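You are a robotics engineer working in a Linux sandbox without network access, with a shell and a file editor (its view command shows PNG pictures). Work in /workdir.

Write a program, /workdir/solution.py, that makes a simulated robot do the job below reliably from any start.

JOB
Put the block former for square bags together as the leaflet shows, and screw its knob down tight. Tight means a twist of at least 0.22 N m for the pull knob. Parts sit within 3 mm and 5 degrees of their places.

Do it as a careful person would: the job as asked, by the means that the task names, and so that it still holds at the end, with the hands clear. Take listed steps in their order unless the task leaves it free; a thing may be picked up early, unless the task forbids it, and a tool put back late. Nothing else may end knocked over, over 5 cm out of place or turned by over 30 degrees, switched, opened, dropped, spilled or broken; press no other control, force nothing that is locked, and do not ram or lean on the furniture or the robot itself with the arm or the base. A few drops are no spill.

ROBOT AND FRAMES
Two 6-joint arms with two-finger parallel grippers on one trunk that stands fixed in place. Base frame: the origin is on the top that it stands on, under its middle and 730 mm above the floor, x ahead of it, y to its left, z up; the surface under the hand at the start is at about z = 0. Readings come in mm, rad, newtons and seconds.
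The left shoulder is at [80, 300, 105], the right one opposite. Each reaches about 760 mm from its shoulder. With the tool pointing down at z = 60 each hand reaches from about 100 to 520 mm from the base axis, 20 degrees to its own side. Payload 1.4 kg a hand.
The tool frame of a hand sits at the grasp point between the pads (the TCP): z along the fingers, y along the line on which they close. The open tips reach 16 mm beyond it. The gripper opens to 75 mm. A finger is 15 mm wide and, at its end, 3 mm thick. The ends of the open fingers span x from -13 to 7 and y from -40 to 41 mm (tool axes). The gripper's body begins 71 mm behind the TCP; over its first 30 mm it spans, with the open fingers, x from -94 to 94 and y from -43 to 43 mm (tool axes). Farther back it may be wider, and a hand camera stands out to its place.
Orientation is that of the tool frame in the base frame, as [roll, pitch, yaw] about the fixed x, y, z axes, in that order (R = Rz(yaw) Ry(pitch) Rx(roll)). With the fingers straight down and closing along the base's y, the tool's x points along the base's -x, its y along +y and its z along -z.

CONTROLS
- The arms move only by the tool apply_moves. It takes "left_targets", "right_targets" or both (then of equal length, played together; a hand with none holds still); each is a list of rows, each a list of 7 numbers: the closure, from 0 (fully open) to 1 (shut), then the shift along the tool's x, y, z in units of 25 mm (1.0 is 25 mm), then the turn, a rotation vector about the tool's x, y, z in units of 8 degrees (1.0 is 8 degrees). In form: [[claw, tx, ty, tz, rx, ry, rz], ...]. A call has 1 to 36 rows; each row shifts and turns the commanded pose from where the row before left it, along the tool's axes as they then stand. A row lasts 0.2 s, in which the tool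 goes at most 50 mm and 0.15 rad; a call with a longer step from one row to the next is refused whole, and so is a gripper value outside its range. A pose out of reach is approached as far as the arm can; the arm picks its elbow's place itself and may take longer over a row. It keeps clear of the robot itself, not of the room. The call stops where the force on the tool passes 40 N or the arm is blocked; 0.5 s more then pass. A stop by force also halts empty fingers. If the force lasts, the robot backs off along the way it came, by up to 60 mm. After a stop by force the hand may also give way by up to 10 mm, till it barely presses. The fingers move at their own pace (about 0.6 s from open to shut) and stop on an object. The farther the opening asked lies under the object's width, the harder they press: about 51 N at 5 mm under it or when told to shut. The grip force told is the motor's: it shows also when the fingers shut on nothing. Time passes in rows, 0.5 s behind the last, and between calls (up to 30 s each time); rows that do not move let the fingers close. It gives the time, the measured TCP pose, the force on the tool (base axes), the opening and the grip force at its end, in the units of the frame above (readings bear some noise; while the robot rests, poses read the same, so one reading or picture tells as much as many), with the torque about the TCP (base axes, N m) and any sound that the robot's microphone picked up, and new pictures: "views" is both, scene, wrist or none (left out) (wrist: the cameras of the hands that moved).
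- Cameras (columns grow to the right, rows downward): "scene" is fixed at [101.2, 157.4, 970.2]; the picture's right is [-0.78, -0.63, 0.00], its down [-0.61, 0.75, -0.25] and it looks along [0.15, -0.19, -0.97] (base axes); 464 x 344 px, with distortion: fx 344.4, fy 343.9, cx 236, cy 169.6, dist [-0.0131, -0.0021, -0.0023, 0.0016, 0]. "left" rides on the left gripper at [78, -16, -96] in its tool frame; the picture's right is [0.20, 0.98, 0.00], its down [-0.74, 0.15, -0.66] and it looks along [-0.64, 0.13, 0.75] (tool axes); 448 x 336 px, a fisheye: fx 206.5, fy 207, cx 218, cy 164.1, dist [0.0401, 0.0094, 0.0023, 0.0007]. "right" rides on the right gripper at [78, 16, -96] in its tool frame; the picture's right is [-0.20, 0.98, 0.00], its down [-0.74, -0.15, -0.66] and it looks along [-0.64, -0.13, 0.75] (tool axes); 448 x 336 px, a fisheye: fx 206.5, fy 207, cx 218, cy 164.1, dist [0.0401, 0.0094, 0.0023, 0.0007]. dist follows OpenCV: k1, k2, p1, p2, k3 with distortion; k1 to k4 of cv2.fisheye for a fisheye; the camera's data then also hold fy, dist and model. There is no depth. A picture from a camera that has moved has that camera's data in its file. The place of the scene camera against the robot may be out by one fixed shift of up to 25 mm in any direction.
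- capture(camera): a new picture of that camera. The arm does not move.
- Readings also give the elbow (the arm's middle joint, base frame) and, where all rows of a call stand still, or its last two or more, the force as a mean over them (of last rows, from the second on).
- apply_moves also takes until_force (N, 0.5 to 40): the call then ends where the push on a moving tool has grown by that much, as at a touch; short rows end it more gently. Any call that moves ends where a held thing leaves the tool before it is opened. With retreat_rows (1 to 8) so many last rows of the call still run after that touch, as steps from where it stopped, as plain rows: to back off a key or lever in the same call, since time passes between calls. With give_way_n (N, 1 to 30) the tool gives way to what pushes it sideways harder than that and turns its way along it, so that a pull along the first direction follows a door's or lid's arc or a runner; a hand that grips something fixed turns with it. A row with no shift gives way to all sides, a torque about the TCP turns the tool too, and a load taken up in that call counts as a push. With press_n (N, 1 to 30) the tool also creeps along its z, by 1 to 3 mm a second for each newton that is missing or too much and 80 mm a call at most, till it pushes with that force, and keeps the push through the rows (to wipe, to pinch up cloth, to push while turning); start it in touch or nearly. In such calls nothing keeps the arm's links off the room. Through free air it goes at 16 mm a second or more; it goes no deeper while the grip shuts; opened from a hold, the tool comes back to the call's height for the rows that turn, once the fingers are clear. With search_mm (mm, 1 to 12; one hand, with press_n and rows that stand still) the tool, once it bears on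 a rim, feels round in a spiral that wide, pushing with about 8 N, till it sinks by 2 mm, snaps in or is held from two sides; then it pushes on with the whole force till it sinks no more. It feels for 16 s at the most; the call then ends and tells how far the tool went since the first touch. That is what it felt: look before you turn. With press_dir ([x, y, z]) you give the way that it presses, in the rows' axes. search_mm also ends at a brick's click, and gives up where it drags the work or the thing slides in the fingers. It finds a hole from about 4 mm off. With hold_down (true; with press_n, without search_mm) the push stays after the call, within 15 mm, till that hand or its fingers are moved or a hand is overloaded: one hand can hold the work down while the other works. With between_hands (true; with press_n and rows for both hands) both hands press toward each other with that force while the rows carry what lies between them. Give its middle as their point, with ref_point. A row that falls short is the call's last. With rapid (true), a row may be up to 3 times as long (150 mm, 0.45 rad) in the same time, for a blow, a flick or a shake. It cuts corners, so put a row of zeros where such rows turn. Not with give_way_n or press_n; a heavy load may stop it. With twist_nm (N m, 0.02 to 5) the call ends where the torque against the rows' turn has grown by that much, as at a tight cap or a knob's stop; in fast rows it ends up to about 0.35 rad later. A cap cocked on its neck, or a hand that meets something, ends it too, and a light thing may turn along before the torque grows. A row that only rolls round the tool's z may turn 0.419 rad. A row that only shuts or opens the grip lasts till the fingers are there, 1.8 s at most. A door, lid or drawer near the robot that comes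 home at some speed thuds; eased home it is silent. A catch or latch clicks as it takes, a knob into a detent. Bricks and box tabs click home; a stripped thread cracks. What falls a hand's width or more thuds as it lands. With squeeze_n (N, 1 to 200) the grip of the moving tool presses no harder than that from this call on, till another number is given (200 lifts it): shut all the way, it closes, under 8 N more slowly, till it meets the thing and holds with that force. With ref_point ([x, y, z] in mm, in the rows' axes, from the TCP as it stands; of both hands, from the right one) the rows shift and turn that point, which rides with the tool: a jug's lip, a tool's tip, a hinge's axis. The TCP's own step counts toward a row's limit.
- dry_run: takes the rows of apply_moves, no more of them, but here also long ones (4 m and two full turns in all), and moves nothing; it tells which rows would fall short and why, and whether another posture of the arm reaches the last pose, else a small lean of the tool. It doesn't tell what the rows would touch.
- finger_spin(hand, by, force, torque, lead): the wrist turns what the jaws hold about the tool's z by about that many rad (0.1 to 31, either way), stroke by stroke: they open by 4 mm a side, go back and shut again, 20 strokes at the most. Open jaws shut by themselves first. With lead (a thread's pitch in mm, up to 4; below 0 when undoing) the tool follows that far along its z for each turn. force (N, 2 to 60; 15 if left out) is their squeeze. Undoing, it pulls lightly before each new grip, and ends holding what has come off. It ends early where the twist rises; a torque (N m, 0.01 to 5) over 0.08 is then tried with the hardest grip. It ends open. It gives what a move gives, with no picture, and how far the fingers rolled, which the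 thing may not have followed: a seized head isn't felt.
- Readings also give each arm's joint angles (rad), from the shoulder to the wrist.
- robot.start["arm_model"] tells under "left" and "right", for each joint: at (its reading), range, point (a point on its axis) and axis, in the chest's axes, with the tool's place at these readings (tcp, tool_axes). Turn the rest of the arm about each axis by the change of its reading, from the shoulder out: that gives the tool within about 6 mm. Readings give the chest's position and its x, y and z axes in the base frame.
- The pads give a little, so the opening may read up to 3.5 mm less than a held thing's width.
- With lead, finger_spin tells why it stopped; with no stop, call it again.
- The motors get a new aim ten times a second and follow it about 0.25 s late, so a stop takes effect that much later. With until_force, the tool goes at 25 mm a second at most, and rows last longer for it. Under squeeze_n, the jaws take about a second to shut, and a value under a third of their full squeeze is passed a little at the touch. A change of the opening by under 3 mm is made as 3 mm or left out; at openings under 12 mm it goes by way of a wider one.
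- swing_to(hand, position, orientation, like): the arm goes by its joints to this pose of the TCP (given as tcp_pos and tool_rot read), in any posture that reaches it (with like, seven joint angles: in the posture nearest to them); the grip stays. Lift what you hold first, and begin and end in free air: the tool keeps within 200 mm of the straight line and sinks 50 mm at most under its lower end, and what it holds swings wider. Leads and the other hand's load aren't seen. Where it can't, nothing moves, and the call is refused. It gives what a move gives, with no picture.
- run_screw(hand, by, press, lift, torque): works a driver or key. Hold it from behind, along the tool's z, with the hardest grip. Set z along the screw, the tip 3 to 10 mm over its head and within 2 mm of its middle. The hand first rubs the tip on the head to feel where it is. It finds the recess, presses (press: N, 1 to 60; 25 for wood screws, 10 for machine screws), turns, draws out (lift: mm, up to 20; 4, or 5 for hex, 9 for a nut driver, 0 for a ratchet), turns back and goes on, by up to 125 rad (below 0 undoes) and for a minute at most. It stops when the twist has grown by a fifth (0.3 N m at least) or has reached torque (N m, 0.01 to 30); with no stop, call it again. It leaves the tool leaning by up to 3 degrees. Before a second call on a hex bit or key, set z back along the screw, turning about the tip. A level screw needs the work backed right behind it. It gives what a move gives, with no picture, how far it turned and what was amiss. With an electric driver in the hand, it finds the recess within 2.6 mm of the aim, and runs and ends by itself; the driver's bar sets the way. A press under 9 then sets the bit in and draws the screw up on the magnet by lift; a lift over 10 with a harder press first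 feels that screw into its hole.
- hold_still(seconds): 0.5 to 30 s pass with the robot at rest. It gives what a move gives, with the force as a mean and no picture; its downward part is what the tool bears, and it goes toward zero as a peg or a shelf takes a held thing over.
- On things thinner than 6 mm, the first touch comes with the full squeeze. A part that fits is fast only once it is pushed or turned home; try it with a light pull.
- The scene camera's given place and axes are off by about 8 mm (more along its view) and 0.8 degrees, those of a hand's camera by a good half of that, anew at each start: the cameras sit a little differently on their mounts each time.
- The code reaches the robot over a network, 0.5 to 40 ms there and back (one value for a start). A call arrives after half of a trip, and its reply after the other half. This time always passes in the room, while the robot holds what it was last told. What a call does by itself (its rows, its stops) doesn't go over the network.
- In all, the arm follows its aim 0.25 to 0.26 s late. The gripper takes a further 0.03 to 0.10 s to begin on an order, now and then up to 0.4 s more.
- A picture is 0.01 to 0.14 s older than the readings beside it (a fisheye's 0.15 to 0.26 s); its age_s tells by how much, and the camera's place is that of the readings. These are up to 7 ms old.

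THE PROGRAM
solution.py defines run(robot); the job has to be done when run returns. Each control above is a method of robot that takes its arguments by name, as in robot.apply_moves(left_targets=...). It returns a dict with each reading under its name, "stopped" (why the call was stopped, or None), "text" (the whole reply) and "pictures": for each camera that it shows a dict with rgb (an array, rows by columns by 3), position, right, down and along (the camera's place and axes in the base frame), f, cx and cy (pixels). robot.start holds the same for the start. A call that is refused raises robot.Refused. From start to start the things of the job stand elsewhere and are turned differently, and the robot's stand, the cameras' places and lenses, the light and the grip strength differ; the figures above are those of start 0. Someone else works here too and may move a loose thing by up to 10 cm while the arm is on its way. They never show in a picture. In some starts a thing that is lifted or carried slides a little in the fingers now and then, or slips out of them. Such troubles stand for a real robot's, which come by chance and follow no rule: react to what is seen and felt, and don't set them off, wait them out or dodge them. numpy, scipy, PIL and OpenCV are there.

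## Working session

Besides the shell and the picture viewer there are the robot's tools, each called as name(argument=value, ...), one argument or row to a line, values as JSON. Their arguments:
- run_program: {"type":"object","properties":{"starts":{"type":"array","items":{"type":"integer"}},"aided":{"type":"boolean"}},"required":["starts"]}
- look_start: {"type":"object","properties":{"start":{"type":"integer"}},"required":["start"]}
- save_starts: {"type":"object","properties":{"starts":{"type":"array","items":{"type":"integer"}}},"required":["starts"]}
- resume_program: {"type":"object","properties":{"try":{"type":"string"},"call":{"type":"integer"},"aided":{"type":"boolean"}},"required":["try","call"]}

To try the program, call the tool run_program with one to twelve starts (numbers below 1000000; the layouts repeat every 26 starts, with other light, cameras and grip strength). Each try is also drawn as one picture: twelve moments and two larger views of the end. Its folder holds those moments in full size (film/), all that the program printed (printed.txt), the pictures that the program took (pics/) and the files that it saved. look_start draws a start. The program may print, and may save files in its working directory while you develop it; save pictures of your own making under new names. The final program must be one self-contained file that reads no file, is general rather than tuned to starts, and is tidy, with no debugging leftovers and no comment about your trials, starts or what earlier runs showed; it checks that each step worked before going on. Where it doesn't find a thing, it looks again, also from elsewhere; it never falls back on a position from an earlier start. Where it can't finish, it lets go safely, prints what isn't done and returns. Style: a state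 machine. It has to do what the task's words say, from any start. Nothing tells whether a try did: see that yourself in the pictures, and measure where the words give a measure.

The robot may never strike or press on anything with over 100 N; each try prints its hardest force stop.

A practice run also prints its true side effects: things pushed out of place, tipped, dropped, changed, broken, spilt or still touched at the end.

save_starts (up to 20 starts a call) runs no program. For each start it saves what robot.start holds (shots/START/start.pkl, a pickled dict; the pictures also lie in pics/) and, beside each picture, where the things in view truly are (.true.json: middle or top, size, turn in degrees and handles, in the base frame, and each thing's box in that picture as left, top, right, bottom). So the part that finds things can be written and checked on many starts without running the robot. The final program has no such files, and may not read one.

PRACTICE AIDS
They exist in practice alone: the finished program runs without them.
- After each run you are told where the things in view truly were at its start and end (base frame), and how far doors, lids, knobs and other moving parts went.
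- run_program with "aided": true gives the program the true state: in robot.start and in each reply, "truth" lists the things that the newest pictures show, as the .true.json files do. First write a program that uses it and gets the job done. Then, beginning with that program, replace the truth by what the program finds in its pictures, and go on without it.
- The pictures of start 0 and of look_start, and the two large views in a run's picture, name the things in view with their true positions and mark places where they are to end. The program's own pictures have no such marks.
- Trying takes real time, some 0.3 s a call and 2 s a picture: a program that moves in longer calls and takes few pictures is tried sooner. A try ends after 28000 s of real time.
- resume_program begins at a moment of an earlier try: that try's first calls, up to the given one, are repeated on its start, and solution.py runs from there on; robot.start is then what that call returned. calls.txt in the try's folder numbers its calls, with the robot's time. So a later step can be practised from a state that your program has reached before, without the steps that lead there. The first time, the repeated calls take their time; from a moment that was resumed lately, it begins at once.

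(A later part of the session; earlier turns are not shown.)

```bash
cd /workdir; cat src/g_scene.py
```

```text
# ----------------------------------------------------------------------------
# What is on the table, as the hand cameras show it
# ----------------------------------------------------------------------------
ON_TABLE = spread_of((0, 0, 0.1), (0.05, 0.05, 0))
IN_HAND = spread_of((2.0, 0.5, 2.0), (0.7, 2.0, 0.7))
TABLE_CELLS = np.stack(np.meshgrid(np.arange(-100, 900, 10.0), np.arange(-800, 800, 10.0), 0.0, indexing='ij'), -1)[:, :, 0]
CLUTTER_HEIGHT = 42.0


def doubt_on_table(mm, degrees):
    return ON_TABLE + spread_of((mm, mm, 0), (0, 0, degrees))


def both(matrix):
    return np.kron(np.eye(2), matrix)


def footprint_gap(shape, frame, points):
    """How far, seen from above, points lie outside a shape's bounding box."""
    local = carry(inverse(frame), points * (1, 1, 0) + UP * carry(frame, shape.centre)[2])
    return np.linalg.norm(np.maximum(np.maximum(shape.low - local, local - shape.high), 0), axis=-1)


class Part:
    """A part whose pose is kept in the base frame, or in the tool frame of the arm that holds it."""

    def __init__(self, kind, frame):
        self.kind, self.shape, self.frame = kind, SHAPES[kind], frame
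        self.holder, self.seat = None, None
        self.trust, self.nearest, self.sight, self.match = 0, np.inf, None, None

    def correct(self, step):
        self.frame = pose(self.frame[:3, 3] + step[:3], rotation(step[3:]) @ self.frame[:3, :3])

    def where(self):
        return self.frame if self.holder is None else self.holder.tool() @ self.frame

    def middle(self):
        return carry(self.where(), self.shape.centre)


class Sight(Picture):
    """A picture from a hand camera, with the arm's joints at that moment."""

    def __init__(self, arm, data):
        super().__init__(data, arm.cast)
        self.arm, self.joints = arm, arm.joints
        self.explanations, self.former_missed = {}, False
        self.hand = hand_shape(round(arm.opening * 2) / 2)
        self.hand_depth = self.depth_map([self.own_hand()])
        self.open_view = self.usable & (cv2.dilate(np.isfinite(self.hand_depth).astype(np.uint8), np.ones((5, 5))) == 0)

    def camera(self):
        return self.arm.tool(self.joints) @ self.arm.mount()

    def own_hand(self):
        return self.hand, inverse(self.arm.mount())

    def frame_of(self, part):
        if part.holder is self.arm:
            return inverse(self.arm.mount()) @ part.frame
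        return inverse(self.camera()) @ part.where()

    def camera_slopes(self):
        """How the camera moves, in its own axes, with each of the arm's errors."""
        camera, errors, slopes = self.camera(), self.arm.errors, []
        for index in range(len(errors)):
            errors[index] += 1e-4
            slopes.append(step_between(camera, self.camera()) / 1e-4)
            errors[index] -= 1e-4
        return np.array(slopes).T

    def slopes(self, frame, camera_slopes, part=None, in_hand=False):
        """How a thing seen at this pose moves, in its own axes, with all that the filter estimates."""
        slopes = np.zeros((6, len(self.arm.rig.belief.spread)))
        moved = np.vstack([camera_slopes[:3] + np.cross(camera_slopes[3:].T, frame[:3, 3]).T, camera_slopes[3:]])
        used = MOUNT if in_hand else slice(None)
        slopes[:, self.arm.slot[used]] = -(both(frame[:3, :3].T) @ moved)[:, used]
        if part is not None:
            slopes[:, part.slot] = both(part.frame[:3, :3].T)
        return slopes

    def patches(self, kind, ignored=False):
        """Area and middle of each patch that has a part's colour."""
        mask = np.uint8((self.shares[kind] > 0.5) & self.open_view & np.logical_not(ignored))
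        _, _, stats, centres = cv2.connectedComponentsWithStats(cv2.morphologyEx(mask, cv2.MORPH_OPEN, np.ones((3, 3))))
        return [(area, tuple(centre.round())) for area, centre in zip(stats[1:, cv2.CC_STAT_AREA], centres[1:]) if area > 30]

    def overlay(self, kind, frame, hidden, reach):
        """Slide a part's silhouette over its colour: best score, its pixel shift, and the share in view."""
        window, depth = self.silhouette(SHAPES[kind], frame, reach + 4)
        body = np.isfinite(depth)
        if body.sum() < 12:
            return 0.0, np.zeros(2), 0.0
        ring = (cv2.dilate(body.astype(np.uint8), np.ones((7, 7))) > 0) & ~body
        if kind == 'sole':
            body[body] = carry(inverse(frame), self.pixel_rays[window][body] * depth[body, None])[:, 2] < PLATE_HEIGHT + 1
        body = cv2.erode(body.astype(np.uint8), np.ones((3, 3))) > 0
        shown = self.usable[window] & (hidden[window] > np.where(np.isfinite(depth), depth, depth.min()) - 2)
        own, table = self.shares[kind][window], self.shares['table'][window]
        scores = sum(cv2.matchTemplate(np.pad(gain * shown, reach).astype(np.float32), mask.astype(np.float32), cv2.TM_CCORR)
                     for gain, mask in ((1.25 * own - 0.75 * table - 0.25, body), (-0.6 * own, ring)))
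        row, column = np.unravel_index(scores.argmax(), scores.shape)
        return scores.max(), np.array([column, row]) - reach, (body & shown).sum()

    def locate(self, kind, guesses, spread, others, tries=1, slide=True):
        """The best match for a part, starting from those of the guessed poses that fit its colour best."""
        shape = SHAPES[kind]
        hidden = np.minimum(self.hand_depth, self.depth_map(others, self.window(shape, guesses[0], 60)))
        starts = []
        for guess in guesses:
            moves = np.vstack([edge_slopes(self, guess, shape.centre[None], normal[None])[0] for normal in np.eye(2)])
            doubt = moves @ spread @ moves.T
            reach = int(min(40, 3 * np.sqrt(np.trace(doubt))))
            score, moved, _ = self.overlay(kind, guess, hidden, reach * (slide and reach > 2))
            starts.append((score, guess, guess @ nudge(spread @ moves.T @ np.linalg.solve(doubt, moved))))
        starts.sort(key=lambda start: -start[0])
        reaches = (5, 3, 2, 2) if reach > 2 else (3, 2, 2)
        best = None
        for _, guess, start in starts[:tries]:
            match = Match(self, shape, guess, spread, start, others + [self.own_hand()], reaches)
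            score, _, match.area = self.overlay(kind, match.frame, hidden, 0)
            match.colour = score / max(match.area, 1)
            match.merit = match.support + 0.5 * match.colour - 0.002 * match.surprise
            if best is None or match.merit > best.merit:
                best = match
        return best


class Scene:
    def __init__(self, rig):
        self.rig, self.belief = rig, rig.belief
        self.parts, self.seated, self.sights = [], {}, []
        self.leaflet, self.wall, self.shaken = None, None, False
        self.bare = np.zeros(TABLE_CELLS.shape[:2], bool)
        self.cluttered = ~self.bare
        overview = rig.robot.start['pictures']['scene']
        self.overview = Picture(overview, colour_cast(overview['rgb']))

    def bodies(self, sight, without=None):
        """All known things but one, in the frame of a camera."""
        bodies = [(part.shape, sight.frame_of(part)) for part in self.parts if part is not without]
        if self.leaflet is not None:
            bodies.append((LEAFLET, inverse(sight.camera()) @ self.leaflet))
        other = sight.arm.other
        return bodies + [(hand_shape(round(other.opening)), inverse(sight.camera()) @ other.tool())]

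    def loose(self, kind=None):
        return [part for part in self.parts if not part.holder and not part.seat and kind in (None, part.kind)]

    def free_seats(self, kind=None):
        return [name for name, seat in SEATS.items() if name not in self.seated and kind in (None, seat.kind)]

    def missing(self):
        """The kinds of which fewer parts are known than the former needs."""
        return list(collections.Counter(seat.kind for seat in SEATS.values())
                    - collections.Counter(part.kind for part in self.parts))

    def misfit(self, name):
        """How far a seated part is from its place on the sole: mm aside, mm up, and degrees."""
        part, place = self.seated[name], self.seated['sole'].frame @ SEATS[name].place
        step = step_between(place, most_like(part.kind, part.frame, place))
        return np.array([length(step[:2]), step[2], length(step[3:]) / DEG])

    def look(self, arm, search=False):
        sight = Sight(arm, arm.picture())
        self.study(sight, search or bool(self.missing()))
        return sight

    def forget(self, part):
        self.parts = [other for other in self.parts if other is not part]
        self.seated.pop(part.seat, None)
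        part.seat = None

    def take(self, part, arm):
        """The jaws have shut on a part, which squares it up between them."""
        frame = inverse(arm.tool()) @ part.frame
        nearest = frame[:3, np.abs(frame[1, :3]).argmax()]
        square = np.cross(nearest * np.sign(nearest[1]), (0, 1, 0))
        frame = pose(matrix=rotation(square)) @ frame
        part.frame = shift(y=-carry(frame, part.shape.centre)[1]) @ frame
        self.seated.pop(part.seat, None)
        part.holder, part.seat, arm.load = arm, None, part
        self.belief.fade(part.slot, 0, 1.5 * IN_HAND)

    def let_go(self, arm, seat=None):
        """The part in the hand now rests on the table, or in the named seat."""
        part, arm.load = arm.load, None
        part.frame = shift(z=SEATS[seat].place[2, 3] if seat else 0.0) @ at_rest(part.kind, part.where())
        part.holder, part.seat, part.nearest = None, seat, np.inf
        self.belief.fade(part.slot, 0, doubt_on_table(6, 4))
        if seat:
            self.seated[seat] = part

    def jostle(self, mm, degrees):
        """The former may have been pushed as a whole, and its parts within their play."""
        self.belief.fade(self.seated['sole'].slot, 1, doubt_on_table(mm, degrees))
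        for name, seat in SEATS.items():
            if name in self.seated and seat.anchor:
                part, anchor = self.seated[name], self.seated[seat.anchor]
                place = anchor.frame @ inverse(SEATS[seat.anchor].place) @ seat.place
                step = step_between(place, most_like(part.kind, part.frame, place))
                part.frame = place @ nudge(step * (0.5, 0.5, 1, 0.5, 0.5, 1 if seat.anchor == 'sole' else 0.5))
                slopes = np.eye(6)
                slopes[:3, 3:] = np.cross(np.eye(3), part.frame[:3, 3] - anchor.frame[:3, 3]).T
                play = spread_of(seat.play[:3], (0.15, 0.15, seat.play[3]))
                self.belief.tie(part.slot, anchor.slot, slopes, both(part.frame[:3, :3]) * play)

    def table_seen(self):
        seen = np.zeros(TABLE_CELLS.shape[:2], bool)
        for sight in [self.overview] + self.sights:
            pixels = sight.project(carry(inverse(sight.camera()), TABLE_CELLS))
            seen |= sight.inside(pixels) & (sight.look_up(sight.shares['table'], pixels) > 0.7)
        return seen

    def map_table(self):
        """Where no picture shows the bare table or a known part, something else may be lying."""
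        self.bare |= self.table_seen()
        for part in self.loose():
            self.bare |= footprint_gap(part.shape, part.frame, TABLE_CELLS) < 25
        patches = cv2.morphologyEx(np.uint8(~self.bare), cv2.MORPH_OPEN, np.ones((5, 5)))
        self.cluttered = cv2.dilate(patches, np.ones((7, 7))) > 0

    def clutter_at(self, points):
        cells = np.round((points[..., :2] - TABLE_CELLS[0, 0, :2]) / 10).astype(int)
        cells = np.clip(cells, 0, np.array(self.cluttered.shape) - 1)
        return self.cluttered[cells[..., 0], cells[..., 1]]

    def measure_mount(self, sight):
        """The outline of the fingers tells how the camera sits on the hand."""
        for _ in range(2):
            hand, guess = sight.own_hand()
            slopes = sight.slopes(guess, sight.camera_slopes(), in_hand=True)
            spread = self.belief.foresee(slopes)
            starts = [shift(x, y) @ guess for x in (-4, 0, 4) for y in (-4, 0, 4)]
            match = max((Match(sight, hand, guess, spread, start, [], (6, 4, 2, 2)) for start in starts),
                        key=lambda match: match.support)
            if match.support > 0.8:
                self.belief.update(slopes, match.information, match.pull)
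                sight.hand_depth = sight.depth_map([sight.own_hand()])
                return True
        return False

    def settle_drift(self, sight):
        """The small errors that the arm's model leaves change as the arm moves on."""
        arm = sight.arm
        keep = np.exp(-0.02 - length(sight.joints - arm.looked_from) / 0.6)
        self.belief.fade(arm.slot[DRIFT], keep, ARM_DOUBT[DRIFT] * np.sqrt(1 - keep ** 2))
        arm.errors[DRIFT] *= keep
        arm.looked_from = sight.joints

    def study(self, sight, search=True):
        """Follow the known parts in a picture, then look in it for others."""
        self.settle_drift(sight)
        camera_slopes = sight.camera_slopes()
        parts = sorted(self.parts, key=lambda part: length(sight.frame_of(part)[:3, 3]))
        missed = [part for part in parts if part.holder in (None, sight.arm) and not self.follow(sight, part, camera_slopes)]
        if any(part.seat and not self.is_buried(part) for part in missed) and not self.former_in(sight):
            self.find_former(sight, camera_slopes)
            sight.former_missed = not self.former_in(sight)
        while search and self.search(sight, camera_slopes):
            pass

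    def former_in(self, sight):
        return any(part.sight is sight for part in self.seated.values() if part.kind != 'knob' and not self.is_buried(part))

    def is_buried(self, part):
        """Under its blocks only a rim of the sole shows, which mirrors the table's colour."""
        return part.seat == 'sole' and 'first filler' in self.seated

    def follow(self, sight, part, camera_slopes):
        """Correct a part's pose by a picture; False if the part should show there and does not."""
        guess, others = sight.frame_of(part), self.bodies(sight, part)
        points = carry(guess, part.shape.points[::4])
        shown = sight.inside(sight.project(points)) & (hit_distance(points, others + [sight.own_hand()], -1) > 1)
        loose = part.holder is None and part.seat is None
        if shown.mean() < (0.45 if loose else 0.1):
            return True
        slopes = sight.slopes(guess, camera_slopes, part, part.holder is not None)
        if part.holder:
            match = self.match_in_hand(sight, part, slopes, others)
        else:
            match = sight.locate(part.kind, [guess], self.belief.foresee(slopes), others, slide=not self.is_buried(part))
        coloured = match.colour > (0.3 if match.support < 0.85 else -0.05) or self.is_buried(part)
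        if match.support > 0.55 and coloured and match.surprise < 40:
            self.belief.update(slopes, match.information, match.pull_toward(guess))
            part.trust, part.sight, part.match = min(part.trust + 1, 3), sight, match
        elif loose and match.area > 60:
            gone, close = match.colour < -0.1, match.range < 330
            part.trust -= 2 * gone + close + (gone and close)
            if part.trust < 0:
                self.forget(part)
        return part.sight is sight

    def find_former(self, sight, camera_slopes):
        """The former is not where it was: look for its top part, and move the others along with that."""
        top = next(self.seated[name] for name in ('cover', 'core', 'sole') if name in self.seated)
        poses = shift(z=top.frame[2, 3]) @ resting_poses(top.kind, 15)[0]
        matches = [self.explain(sight, top.kind, patch, poses, camera_slopes) for patch in sight.patches(top.kind)]
        match = max(filter(None, matches), key=lambda match: match.merit, default=None)
        if match and match.support > 0.6 and match.colour > 0.4:
            before, seen = top.frame, most_like(top.kind, sight.camera() @ match.frame, top.frame)
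            moved = upright(*seen[:2, 3], yaw_of(seen)) @ inverse(upright(*before[:2, 3], yaw_of(before)))
            if length(seen[:3, 3] - before[:3, 3]) < 150:
                for part in self.seated.values():
                    part.frame = moved @ part.frame
                self.jostle(4.0, 3.0)
                for part in list(self.seated.values())[::-1]:
                    self.follow(sight, part, camera_slopes)

    def match_in_hand(self, sight, part, slopes, others):
        """A held part may have slid or swung between the pads."""
        to_camera, best = inverse(sight.arm.mount()), None
        down = sight.arm.tool()[:3, :3].T @ -UP * (1, 0, 1)
        across = np.cross(down, (0, 1, 0))
        for drops, sides, swings, doubt in (((0, 3, 6, 10), (0,), (0,), 1), ((-4, 0, 5, 10, 16), (-6, 0, 6), range(-24, 25, 8), 4),
                                            ((0, 8), (0,), range(-96, 97, 8), 4)):
            self.belief.fade(part.slot, 1, doubt * IN_HAND)
            guesses = [to_camera @ pose(drop * down + side * across) @ turn(y=swing * DEG) @ part.frame
                       for drop, side, swing in itertools.product(drops, sides, swings)]
            best = sight.locate(part.kind, guesses, self.belief.foresee(slopes), others, tries=4 * doubt, slide=False)
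            if best.support > 0.62:
                break
        return best

    def search(self, sight, camera_slopes):
        """Add the part that best explains a patch of colour which no known part accounts for."""
        sure = [(part.shape, sight.frame_of(part)) for part in self.parts
                if part.holder or part.seat or (part.sight is sight and part.nearest < 1.3 * part.match.range)]
        explained = cv2.dilate(np.uint8(np.isfinite(sight.depth_map(sure))), np.ones((5, 5))) > 0
        found = []
        for kind in filter(self.free_seats, SHAPES):
            for patch in sight.patches(kind, explained):
                if (kind, patch) not in sight.explanations:
                    sight.explanations[kind, patch] = self.best_explanation(sight, kind, patch, camera_slopes)
                match = sight.explanations[kind, patch]
                found += [(match.merit * match.area ** 0.2, kind, patch, match)] if match else []
        if found:
            _, kind, patch, match = max(found, key=lambda entry: entry[0])
            sight.explanations[kind, patch] = None
            self.admit(sight, kind, match, camera_slopes)
        return bool(found)

    def best_explanation(self, sight, kind, patch, camera_slopes):
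        """Parts are taken to stand until something has gone wrong; after that they may also lie."""
        ways = resting_poses(kind, 15)[:None if self.shaken else 1]
        matches = [self.explain(sight, kind, patch, poses, camera_slopes) for poses in ways]
        return max((match for match in matches if match and self.is_convincing(sight, kind, match)), default=None,
                   key=lambda match: match.merit + 0.04 * (match is matches[0]))

    def explain(self, sight, kind, patch, poses, camera_slopes):
        """The best match of a part that rests, in one of these poses, where a patch of its colour is seen."""
        camera, shape, (area, pixel) = sight.camera(), SHAPES[kind], patch
        ray = camera[:3, :3] @ sight.rays(pixel)
        bulk = carry(poses, PLATE_HEIGHT * UP if kind == 'sole' else shape.centre)
        spot = camera[:3, 3] + ray * (bulk[0, 2] - camera[2, 3]) / min(ray[2], -0.01)
        if not self.could_stand_at(spot):
            return None
        guesses = [inverse(camera) @ pose(spot - offset) @ each for each, offset in zip(poses, bulk)]
        seeming = [np.isfinite(sight.silhouette(shape, guess, 0)[1]).sum() for guess in guesses[:7:3]]
        if not 0.25 * min(seeming) < area < 2.5 * max(seeming):
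            return None
        others = [(part.shape, sight.frame_of(part)) for part in self.parts
                  if (part.sight is sight or part.holder) and length((part.middle() - spot)[:2]) > 40]
        seen = self.belief.foresee(sight.slopes(inverse(camera) @ pose(spot), camera_slopes))
        spread = np.diag(np.r_[0, 0, seen[2, 2], np.full(2, np.trace(seen[3:5, 3:5]) / 2), 0] + doubt_on_table(25, 10) ** 2)
        spread = both(poses[0, :3, :3].T) @ spread @ both(poses[0, :3, :3])
        match = sight.locate(kind, guesses, spread, others, tries=5)
        if match.colour > 0.6 and match.support < 0.78:
            match = sight.locate(kind, guesses, spread, others, tries=len(guesses))
        if SYMMETRY[kind] > np.pi:
            reversed_ = spun(match.frame, carry(match.frame, shape.centre), np.pi, camera[2, :3])
            match = max(match, sight.locate(kind, [reversed_], spread, others, slide=False), key=lambda match: match.merit)
        return match

    def is_convincing(self, sight, kind, match):
        """A good fit, nearly all in the picture, with table round it: the leaflet's drawings have paper."""
        if match.support < 0.62 or match.colour < 0.5:
            return False
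        shape, camera = SHAPES[kind], sight.camera()
        whole = sight.inside(sight.project(carry(match.frame, shape.points))).mean()
        middle, size, angle = cv2.minAreaRect(np.float32(carry(camera @ match.frame, shape.skeleton)[:, :2]))
        corners = at_height(cv2.boxPoints((middle, (size[0] + 20, size[1] + 20), angle)), 0)
        ring = sight.project(carry(inverse(camera), np.vstack([np.linspace(a, b, 6) for a, b in loop(corners)])))
        table, paper = [np.nansum(sight.look_up(sight.shares[name], ring)) for name in ('table', 'sole')]
        return whole > 0.75 and table > max(5, 1.5 * paper) and self.could_stand_at(np.r_[middle, 0])

    def could_stand_at(self, spot):
        robot = [(0, 0)] + [arm.chain.base[:2] for arm in self.rig.arms]
        behind = self.leaflet is not None and (np.abs(carry(inverse(self.leaflet), spot)[:2]) < (195, 80)).all()
        return (-80 < spot[0] < 820 and abs(spot[1]) < 750 and not behind
                and min(length(spot[:2] - point) for point in robot) > 75)

    def admit(self, sight, kind, match, camera_slopes):
        """Enter a newly matched part, unless one that was seen from nearer, or fits better, is in its place."""
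        part = Part(kind, at_rest(kind, sight.camera() @ match.frame))
        rivals = [other for other in self.parts if length((other.middle() - part.middle())[:2]) < 30]
        for other in rivals:
            if other.sight is sight and other.match.merit > match.merit - 0.02:
                other.nearest = min(other.nearest, other.match.range)
                return
        if any(other.holder or other.seat or other.nearest < 0.9 * match.range for other in rivals):
            return
        same = [other for other in rivals if other.kind == kind]
        before = same[0].frame if same else part.frame
        if same:
            same[0].frame, part = part.frame, same[0]
            self.belief.fade(part.slot, 0, doubt_on_table(30, 15))
        else:
            self.belief.enrol(part, doubt_on_table(30, 15))
        self.parts = [other for other in self.parts if other not in rivals] + [part]
        guess = sight.frame_of(part)
        self.belief.update(sight.slopes(guess, camera_slopes, part), match.information, match.pull_toward(guess))
        part.frame = most_like(kind, part.frame, before)
        part.trust, part.nearest, part.sight, part.match = 1, match.range, sight, match

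    def find_leaflet(self, anew=False):
        """Search for the pose at which the leaflet's outline has paper inside and table outside."""
        rounds = [(35, 12 * DEG, 35)] * anew + [(12, 4 * DEG, 20), (4, 1.3 * DEG, 10)]
        for index, (step, angle, gap) in enumerate(rounds):
            if anew and index == 0:
                axes = np.arange(200, 900, step), np.arange(-700, 700, step), np.arange(-np.pi, np.pi, angle)
            else:
                axes = [middle + size * np.arange(-4, 5) for middle, size in
                        zip((*self.leaflet[:2, 3], yaw_of(self.leaflet)), (step, step, angle))]
            poses = np.stack(np.meshgrid(*axes), -1).reshape(-1, 3)
            scores = np.concatenate([self.leaflet_scores(batch, gap) for batch in np.array_split(poses, len(poses) // 700)])
            self.leaflet = upright(*poses[scores.argmax()])
        self.find_wall()

    def find_wall(self):
        """The wall rises behind the leaflet, on the nearest line beyond which no table top is seen."""
        table = TABLE_CELLS[cv2.morphologyEx(np.uint8(self.table_seen()), cv2.MORPH_OPEN, np.ones((3, 3))) > 0]
        walls = [self.leaflet @ turn(z=angle * DEG) @ shift(y=depth) for angle in range(-14, 15, 2) for depth in range(60, 200, 8)]
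        self.wall = min(walls, key=lambda wall: (wall[:3, 3] - (250, 0, 0)) @ wall[:3, 1]
                        + 2 * np.sum((table - wall[:3, 3]) @ wall[:3, 1] > 0))

    def leaflet_scores(self, poses, gap):
        slope = (LEAFLET_RIDGE - LEAFLET_FRONT) / length(LEAFLET_RIDGE - LEAFLET_FRONT)
        across, back = np.eye(3)[:2]
        pairs = [(LEAFLET_FRONT + x * across, slope, -back) for x in np.linspace(-170, 170, 7)]
        for side in (across, -across):
            pairs += [(LEAFLET_FRONT + LEAFLET_HALF * side + distance * way, -side, side)
                      for way, distance in ((slope, 50), (slope, 110), (slope, 170), (back, 60), (back, 140))]
        face = [LEAFLET_FRONT + x * across + up * slope for x in np.linspace(-175, 175, 8) for up in (45, 80, 165, 200)]
        groups = [[edge + gap * inward for edge, inward, _ in pairs], [edge + gap * out for edge, _, out in pairs], face,
                  [LEAFLET_FRONT + x * across + up * slope for x, up in LEAFLET_YELLOW]]
        points = np.vstack(groups) @ about(2, poses[:, 2]).transpose(0, 2, 1) + (poses * (1, 1, 0))[:, None]
        scores = 0
        for sight in [self.overview] + self.sights:
            camera = sight.camera()
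            pixels = sight.project(carry(inverse(camera), points))
            inside, outside, printed, spots = np.split(pixels, np.cumsum([len(group) for group in groups[:3]]), 1)
            paper, table = sight.shares['sole'] + sight.shares['knob'], sight.shares['table']
            scores += np.nansum(np.minimum(sight.look_up(paper, inside), sight.look_up(table, outside)), 1)
            scores -= np.nansum(sight.look_up(table, inside), 1) + np.nansum(sight.look_up(table, printed), 1)
            yellow = cv2.dilate(sight.shares['cover'], np.ones((round(0.3 * gap + 3) * 2 + 1,) * 2))
            found = np.nan_to_num(sight.look_up(yellow, spots) - 0.5).sum(1)
            toward = camera[:3, 3] - points[:, -1]
            facing = (toward * (about(2, poses[:, 2]) @ np.cross(across, slope))).sum(1) / np.linalg.norm(toward, axis=1)
            scores += 8 * (facing > 0.15) * found
        return scores
```

```bash
cd /workdir; cat src/h_room.py src/i_planner.py
```

```text
# ----------------------------------------------------------------------------
# Keeping clear of things, and finding a way between them
# ----------------------------------------------------------------------------
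MARGIN = 22.0
JOINT_TRAVEL = np.array([350, 400, 300, 170, 170, 110])
POST = [box((-50, -50, 0), (50, 50, 110)), box((-30, -30, 0), (30, 30, 1000))]
WALL = box((-3000, -10, -3000), (3000, 3000, 3000))


def leaflet_planes():
    planes = LEAFLET.planes[0].copy()
    planes[:, 3] -= 12 + 35 * np.abs(planes[:, 0])
    return np.vstack([planes, (0, 0, 1, -LEAFLET_RIDGE[2] - 12)])


class Room:
    """What one arm has to keep clear of: convex bodies, the table and, if asked, the other arm."""

    def __init__(self, scene, arm, parts=None, extra=(), with_other=True):
        self.scene, self.arm = scene, arm
        parts = [part for part in scene.parts if part.holder is not arm] if parts is None else parts
        bodies = [planes @ inverse(part.where()) for part in parts for planes in part.shape.boxes]
        bodies += [box(each.chain.base - (50, 50, 0), each.chain.base + (50, 50, 150)) for each in scene.rig.arms]
        bodies += POST + [leaflet_planes() @ inverse(scene.leaflet), WALL @ inverse(scene.wall)] + list(extra)
        self.planes = np.array(bodies, np.float32).transpose(1, 0, 2).reshape(-1, 4)
        self.other = arm.other.balls(arm.other.joints[None], arm.other.opening) if with_other else None

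    def gaps(self, centres, radii):
        """The distance of each ball from the nearest body."""
        flat = centres.reshape(-1, 3).astype(np.float32)
        gaps = (self.planes[:, :3] @ flat.T + self.planes[:, 3:]).reshape(6, -1, len(flat)).max(0).min(0)
        gaps = np.minimum(gaps, np.where(self.scene.clutter_at(flat), flat[:, 2] - CLUTTER_HEIGHT, np.inf))
        if self.other:
            gaps = np.minimum(gaps, (cdist(flat, self.other[0][0]) - self.other[1]).min(1) - 8)
        return gaps.reshape(centres.shape[:-1]) - radii

    def clearance(self, joints, opening, load=None):
        """For each set of joints: the gap to the nearest thing, and the height of the lowest point."""
        result = []
        for batch in np.array_split(joints, len(joints) // 300 + 1):
            centres, radii = self.arm.balls(batch, opening, load)
            heights = centres[..., 2] - radii
            gaps = np.minimum(self.gaps(centres, radii).min(1), heights[:, radii > 14].min(1))
            result.append(np.stack([gaps, heights.min(1)], 1))
        return np.vstack(result)

    def viewpoints(self, target):
        """The joints at which the hand's camera has a free view of a point, and the camera's places."""
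        arm, tools, eyes = self.arm, [], []
        for heading, lean, distance in itertools.product(range(-150, 181, 30), (5, 20, 35), (230, 300)):
            tool = aimed((0, 0, 0), heading * DEG, lean * DEG)
            eyes.append(target - distance * aimed((0, 0, 0), heading * DEG, (lean + 20) * DEG)[:3, 2])
            tools.append(pose(eyes[-1] - carry(tool, arm.mount()[:3, 3])) @ tool)
        joints, eyes = np.nan_to_num(arm.solve(np.array(tools))), np.array(eyes)
        in_sight = self.gaps(np.linspace(eyes, 0.35 * eyes + 0.65 * target, 8), 0).min(0) > 0
        free = (arm.chain.slack(joints) > 0.08) & (self.clearance(joints, arm.opening) > (MARGIN, 110)).all(1)
        return joints[free & in_sight], eyes[free & in_sight]

    def route(self, goal):
        """Postures that lead to the goal, over the parts' tops if that can be done."""
        arm = self.arm
        nodes = [arm.joints, goal]
        for tool in arm.tool(arm.joints), arm.tool(goal):
            inward = (arm.chain.base - tool[:3, 3]) * (1, 1, 0) / length((arm.chain.base - tool[:3, 3])[:2])
            nodes += [arm.eased(pose(up * UP + back * inward) @ tool) for up in (40, 90, 150, 200) for back in (0, up / 2)]
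        nodes += [arm.posture(bearing, radius, height, lean) for bearing in range(-80, 101, 20)
                  for radius, height, lean in ((200, 265, 30), (320, 265, 32), (200, 350, 45), (420, 270, 45))]
        nodes = np.array(nodes[:2] + [node for node in nodes[2:] if arm.chain.slack(node) > 0.03])
        for height, margin in ((STUD_TOP + 12, MARGIN), (50, MARGIN), (20, MARGIN / 2)):
            path = self.shortest_way(nodes, np.array([margin, height]))
            if path:
                return path
        raise Trouble(f'there is no free way for the {arm.side} arm')

    def shortest_way(self, nodes, wanted):
        """The wanted gap and height have to be kept, except close to the two ends, where less is there."""
        arm = self.arm
        ends = self.clearance(nodes[:2], arm.opening, arm.load) - (1.5, 4)
        spots = arm.chain.forward(nodes[:2])[:, :3, 3]

        def free(joints):
            away = cdist(arm.chain.forward(joints)[:, :3, 3], spots)[..., None]
            needed = np.minimum(wanted, (ends + away * (0.15, 0.45)).min(1))
            return (self.clearance(joints, arm.opening, arm.load) >= needed).all(1)

        nodes = nodes[free(nodes)]
        costs, checked = cdist(nodes * JOINT_TRAVEL, nodes * JOINT_TRAVEL) + 30, set()
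        while True:
            distances, previous = dijkstra(costs, indices=0, return_predecessors=True)
            if np.isinf(distances[1]):
                return None
            path = [1]
            while path[0]:
                path.insert(0, previous[path[0]])
            for edge in set(zip(path, path[1:])) - checked:
                if free(np.linspace(*nodes[list(edge)], int(costs[edge] / 14) + 2)).all():
                    checked.add(edge)
                else:
                    costs[edge] = costs[edge[::-1]] = np.inf
            if checked.issuperset(zip(path, path[1:])):
                return list(nodes[path[1:]])
# ----------------------------------------------------------------------------
# Choosing grasps, the place to build, and places to set a part down in between
# ----------------------------------------------------------------------------
Grasp = collections.namedtuple('Grasp', 'tool width opening cost for_seat')
Move = collections.namedtuple('Move', 'part arm grasp seat spot')
RELAY_COST, BUILDING_GAP = 10.0, 42.0
LIFT, NEAR, HOVER = 15.0, 38.0, 75.0
FORMER = Shape([prism(rectangle(-HALF_LENGTH, HALF_LENGTH, -HALF_WIDTH, HALF_WIDTH), 0, STUD_TOP)])


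def low_tips(lean, cant):
    """The height of the grasp point at which the open fingers' tips just clear the table."""
    return 2.0 + 16.4 * np.cos(lean * DEG) + 5.8 * abs(np.sin(lean * DEG)) + 33 * abs(np.sin(cant * DEG))


# A way to hold a part, in its own frame: where, the fingers' heading, lean and cant (degrees), the
# width between the pads, how awkward it is, and whether the part can be put into its seat so
Hold = collections.namedtuple('Hold', 'spot heading lean cant width cost for_seat', defaults=[False])


def steep_holds(spot, heading, width, leans):
    """Holds from the side, with the camera over or under the fingers; they also reach a part that lies."""
    return [Hold(spot, heading + 180 * (side < 0), side * lean, 0, width, 3 + lean / 15)
            for lean in leans for side in (1, -1)]


def block_holds(kind):
    shape, holds = SHAPES[kind], []
    faces = {'core': [(0, 0, -14)], 'filler': [(0, -2, -11), (180, 2, 4)], 'gusset': [(0, 2.5, -8), (180, 5, 8)]}[kind]
    for heading, x, shallow in faces:
        holds += [Hold((x, 0, 87), heading, lean, 0, 2 * HALF_WIDTH, abs(lean - 27) / 15, 20 < lean < 50)
                  for lean in (-15, 0, 12, 24, 29, 35, 45)]
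        holds += steep_holds((shallow, 0, 87), heading, 2 * HALF_WIDTH, (55, 64, 72))
        holds += steep_holds((shallow, 0, 50), heading, 2 * HALF_WIDTH, (70, 90))
        y = (-21 if kind == 'gusset' else 0) * np.sign(90 - heading)
        holds += steep_holds((0, y, 84), 90 - heading, shape.high[0] - shape.low[0], (35, 45, 55, 64, 72))
        holds += steep_holds((0, y, 50), 90 - heading, shape.high[0] - shape.low[0], (70, 90))
    return holds


def holds_for(kind):
    if kind == 'sole':
        return [Hold((0, 0, 80), heading, lean, 0, 12.0, abs(lean - 20) / 20, True) for heading in (0, 90)
                for lean in (-15, 0, 12, 25, 37, 50)] + steep_holds((0, -8, 75), 90, 12.0, (62, 70, 100))
    if kind == 'cover':
        return [Hold((x, 0, low_tips(lean, cant)), 0, lean, cant, 2 * HALF_WIDTH,
                     abs(lean - 18) / 12 + abs(x) / 20 + abs(cant), lean > 5 and x == cant == 0)
                for lean, x, cant in itertools.product((-15, 0, 10, 16, 22, 29, 36), (0, -40, 40), (0, -6, 6))]
    if kind == 'knob':
        return [Hold((0, 0, 25), 15, lean, 0, 37.0, abs(lean - 18) / 12, 10 < lean < 35)
                for lean in (-20, 0, 14, 22, 30, 38)] + steep_holds((-4.8, -1.3, 27), 15, 37.0, (35, 48, 75, 90))
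    return block_holds(kind)


@functools.lru_cache(maxsize=None)
def grasps_for(kind):
    """Each hold with wide and with narrow jaws; those that the part's symmetry repeats are left out."""
    return [Grasp(aimed(hold.spot, hold.heading * DEG, hold.lean * DEG) @ turn(x=hold.cant * DEG), hold.width,
                  min(hold.width + spare, FULL_OPENING), hold.cost + extra, hold.for_seat)
            for hold in holds_for(kind) for spare, extra in ((26, 0), (13, 3))]


def grasp_costs(room, kind, frames, grasps, rise=LIFT):
    """How awkward it is to hold a part (inf: it cannot be done): by pose, turn of symmetry and grasp."""
    arm = room.arm
    frames = np.reshape(frames, (-1, 1, 4, 4)) @ alike(kind)
    tools = frames[:, :, None] @ np.array([grasp.tool for grasp in grasps])
    openings, downward = np.array([grasp.opening for grasp in grasps]), tools[..., 2, 2] < -0.2
    slack, gaps = np.zeros(downward.shape), np.zeros(downward.shape)
    slack[downward] = np.minimum(arm.slack(tools[downward]), arm.slack(shift(z=rise) @ tools[downward]))
    for opening in set(openings):
        able = (slack > 0.04) & (openings == opening)
        if able.any():
            visited = [shift(z=rise) @ tools[able]] + [tools[able] @ shift(z=-back) for back in (0, NEAR, HOVER)]
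            gap, lowest = room.clearance(np.nan_to_num(arm.solve(np.concatenate(visited))), opening).T
            gaps[able] = (gap * (lowest > 0)).reshape(len(visited), -1).min(0)
    awkward = 25 * np.maximum(0.2 - slack, 0) + 0.5 * np.maximum(12 - gaps, 0)
    return np.where(gaps > 2.5, [grasp.cost for grasp in grasps] + awkward, np.inf)


class Planner:
    def __init__(self, scene):
        self.scene, self.arms = scene, scene.rig.arms
        self.site, self.shunned = None, collections.Counter()

    def shun(self, move, cost):
        self.shunned[move.part, move.arm, move.grasp.tool.tobytes()] += cost

    def rooms(self, without=None, empty=False, built=False):
        """The room of each arm, with or without the loose parts and the finished former."""
        parts = [part for part in self.scene.parts if part is not without and not part.holder and not empty]
        extra = [FORMER.boxes[0] @ inverse(self.site)] if built else []
        return [Room(self.scene, arm, parts, extra, with_other=False) for arm in self.arms]

    def pick_costs(self, part, rooms=None):
        """The cost of taking a part where it stands: by arm and grasp."""
        grasps = grasps_for(part.kind)
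        return np.array([grasp_costs(room, part.kind, part.frame, grasps)[0].min(0)
                         + [self.shunned[part, room.arm, grasp.tool.tobytes()] for grasp in grasps]
                         for room in rooms or self.rooms(part)])

    @staticmethod
    def seat_costs(name, sites, rooms):
        """The cost of bringing a part into its seat: by site, arm and grasp."""
        seat, sites = SEATS[name], np.reshape(sites, (-1, 4, 4))
        grasps = grasps_for(seat.kind)
        usable = np.array([index for index, grasp in enumerate(grasps) if grasp.for_seat][::2])
        costs = np.full((len(sites), 2, len(grasps)), np.inf)
        for side, room in enumerate(rooms):
            found = grasp_costs(room, seat.kind, sites @ seat.place, [grasps[index] for index in usable], seat.slide + 12)
            costs[:, side, usable] = costs[:, side, usable + 1] = found.min(1)
        return costs

    @staticmethod
    def pairing(picks, seats):
        """The ways to share out parts among seats, and the cost of each way by site."""
        ways = list(itertools.permutations(range(len(picks)), len(seats)))
        totals = [sum(np.minimum((picks[index] + seat).min((1, 2)), seat.min((1, 2)) + RELAY_COST)
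                      for index, seat in zip(way, seats)) for way in ways]
        return ways, np.array(totals)

    @staticmethod
    def site_gaps(sites, part):
        """How far a part stays from the former at each site."""
        outline = carry(part.frame, part.shape.points[::6])
        return np.array([footprint_gap(FORMER, site, outline).min() for site in sites])

    def choose_site(self):
        """Where to build: both hands can work there, and few parts have to be set down on the way."""
        sites = np.array([upright(x, y, yaw * DEG) for x in range(150, 380, 25) for y in range(-100, 101, 25)
                          for yaw in range(45, 136, 15)
                          if all(230 < length((x, y, 0) - arm.chain.base) < 430 for arm in self.arms)])
        rooms = self.rooms(empty=True)
        outlines = FORMER.skeleton @ sites[:, :3, :3].transpose(0, 2, 1) + sites[:, None, :3, 3]
        gaps = rooms[0].gaps(outlines + 50 * UP, 0).min(1)
        sites, totals = sites[gaps > 45], 0.1 * np.maximum(110 - gaps[gaps > 45], 0)
        for kind in SHAPES:
            parts = self.scene.loose(kind)
            seats = [self.seat_costs(name, sites, rooms) for name in self.scene.free_seats(kind)]
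            picks = [self.pick_costs(part, rooms) for part in parts]
            totals += self.pairing(picks, seats[:len(parts)])[1].min(0) if parts else 0
            totals += sum(RELAY_COST * np.maximum(seat.min((1, 2)) - 1.5, 0) for seat in seats)
            for part in parts if kind != 'sole' else ():
                gaps = self.site_gaps(sites, part)
                totals += RELAY_COST * (gaps < BUILDING_GAP + 6) + 0.05 * np.maximum(80 - gaps, 0)
        if not np.isfinite(totals).any():
            raise Trouble('there is no room to build the former')
        self.site = sites[totals.argmin()]

    def in_the_way(self):
        """Loose parts that stand too near the site, or that the finished former would shut in."""
        rooms = self.rooms(empty=True, built=True)
        gaps = [(part, self.site_gaps([self.site], part)[0]) for part in self.scene.loose() if part.kind != 'sole']
        return [part for part, gap in gaps
                if gap < BUILDING_GAP or gap < 160 and np.isinf(self.pick_costs(part, rooms).min())]

    def free_spots(self, part, room, way=0):
        """Poses on the bare table, away from the site and from other things; way 0 is standing."""
        poses, spacing = resting_poses(part.kind, 30)[way], 70 if way else 40
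        spots = np.array([(x, y, 0.0) for x in range(110, 520, spacing) for y in range(-460, 461, spacing)])
        size = np.linalg.norm(carry(poses[0], part.shape.skeleton)[:, :2], axis=1).max()
        gaps = np.minimum(room.gaps(spots + 8 * UP, size), footprint_gap(FORMER, self.site, spots) - size - BUILDING_GAP + 15)
        around = spots[:, None] + np.array(at_height(circle(size + 10, 8), 0))
        spots = spots[(gaps > 28) & ~self.scene.clutter_at(around).any(1)]
        return np.array([pose(spot) @ each for spot in spots for each in poses]).reshape(-1, 4, 4)

    def costs_at(self, part, frames, rooms, costs):
        """The best (arm, grasp) choices, and what each costs in all if it also holds the part in each pose."""
        grasps = grasps_for(part.kind)
        choices = [(side, index) for side in (0, 1) for index in np.argsort(costs[side])[:8] if np.isfinite(costs[side, index])]
        return choices, np.array([grasp_costs(rooms[side], part.kind, frames, [grasps[index]]).min((1, 2))
                                  + costs[side, index] for side, index in choices])

    def relay(self, part, picks, onward, way=0):
        """A move to a free spot from which the part can be taken onward, or at least toward the middle."""
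        rooms = self.rooms(part, built=True)
        frames = self.free_spots(part, rooms[0], way)
        if not (len(frames) and np.isfinite(picks).any() and np.isfinite(onward).any()):
            return None
        (choices, first), (_, second) = [self.costs_at(part, frames, rooms, costs) for costs in (picks, onward)]
        travel = cdist(frames[:, :2, 3], [part.frame[:2, 3], self.site[:2, 3]]) @ (1 / 300, 1 / 100)
        totals = first + np.minimum(second.min(0), onward.min() + 3 * RELAY_COST) + travel
        choice, spot = np.unravel_index(totals.argmin(), totals.shape)
        side, index = choices[choice]
        move = Move(part, self.arms[side], grasps_for(part.kind)[index], None, frames[spot])
        return move if np.isfinite(totals.min()) else None

    def stand_up(self, part, picks, seats):
        """A move that stands a part up; a fallen one may first have to be laid down more handily."""
        if is_standing(part.kind, part.frame):
            return self.relay(part, picks, seats)
        rooms, grasps = self.rooms(part, built=True), grasps_for(part.kind)
        standing = self.free_spots(part, rooms[0])[::7]
        raising = np.array([grasp_costs(room, part.kind, standing, grasps).min((0, 1), initial=np.inf) for room in rooms])
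        way = min(range(1, len(UNDERSIDES[part.kind])), default=0,
                  key=lambda way: (alike(part.kind)[:, :3, :3] @ UNDERSIDES[part.kind][way] @ part.frame[2, :3]).min())
        lying = self.free_spots(part, rooms[0], way)[::5]
        taking = np.array([grasp_costs(room, part.kind, lying, grasps).min((0, 1), initial=np.inf) for room in rooms])
        direct = (picks + raising).min() < (taking + raising).min() + 1.5 * RELAY_COST
        return ((not direct and self.relay(part, picks, taking + raising, way))
                or self.relay(part, np.where(np.isfinite(raising), picks, np.inf), seats))

    def put_away(self, part, arm, grasp):
        """A move that sets a held part down on a free spot nearby, standing if that can be done."""
        room = self.rooms(built=True)[self.arms.index(arm)]
        grasp = grasp._replace(tool=inverse(part.frame))
        for way in range(len(UNDERSIDES[part.kind])):
            frames = self.free_spots(part, room, way)
            costs = grasp_costs(room, part.kind, frames, [grasp]).min((1, 2))
            if np.isfinite(costs).any():
                travel = cdist(frames[:, :2, 3], [part.middle()[:2], self.site[:2, 3]]).sum(1) / 100
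                return Move(part, arm, grasp, None, frames[(costs + travel).argmin()])
        raise Trouble(f'there is no place to set the {part.kind} down')

    def refit(self, name):
        """A move that takes a seated part and puts it home again."""
        part = self.scene.seated[name]
        rooms = self.rooms(part)
        costs = self.pick_costs(part, rooms) + self.seat_costs(name, self.site, rooms)[0]
        side, index = np.unravel_index(costs.argmin(), costs.shape)
        return Move(part, self.arms[side], grasps_for(part.kind)[index], name, None) if np.isfinite(costs.min()) else None

    def move_aside(self, part):
        seats = [self.seat_costs(name, self.site, self.rooms(empty=True))[0] for name in self.scene.free_seats(part.kind)]
        return self.stand_up(part, self.pick_costs(part), np.min(seats, 0)) if seats else None

    def next_move(self, kind):
        """The best move toward seating a part of this kind."""
        for part in self.in_the_way():
            move = self.move_aside(part)
            if move:
                return move
        parts, names = self.scene.loose(kind), self.scene.free_seats(kind)
        picks = [self.pick_costs(part) for part in parts]
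        seats = [self.seat_costs(name, self.site, self.rooms(parts[0] if kind == 'sole' else None)) for name in names]
        ways, totals = self.pairing(picks, seats[:len(parts)])
        pairs = [(picks[index] + seat[0], parts[index], picks[index], seat[0], name)
                 for index, seat, name in zip(ways[totals.argmin()], seats, names)]
        for costs, part, pick, seat, name in sorted(pairs, key=lambda pair: pair[0].min()):
            if costs.min() < seat.min() + 1.5 * RELAY_COST:
                side, index = np.unravel_index(costs.argmin(), costs.shape)
                return Move(part, self.arms[side], grasps_for(kind)[index], name, None)
            move = self.stand_up(part, pick, seat)
            if move:
                return move
        for neighbour in sorted(self.scene.loose(), key=lambda other: length(other.middle() - parts[0].middle()))[1:3]:
            move = length(neighbour.middle() - parts[0].middle()) < 170 and self.move_aside(neighbour)
            if move:
                return move
        raise Trouble(f'the {kind} cannot be taken')
```

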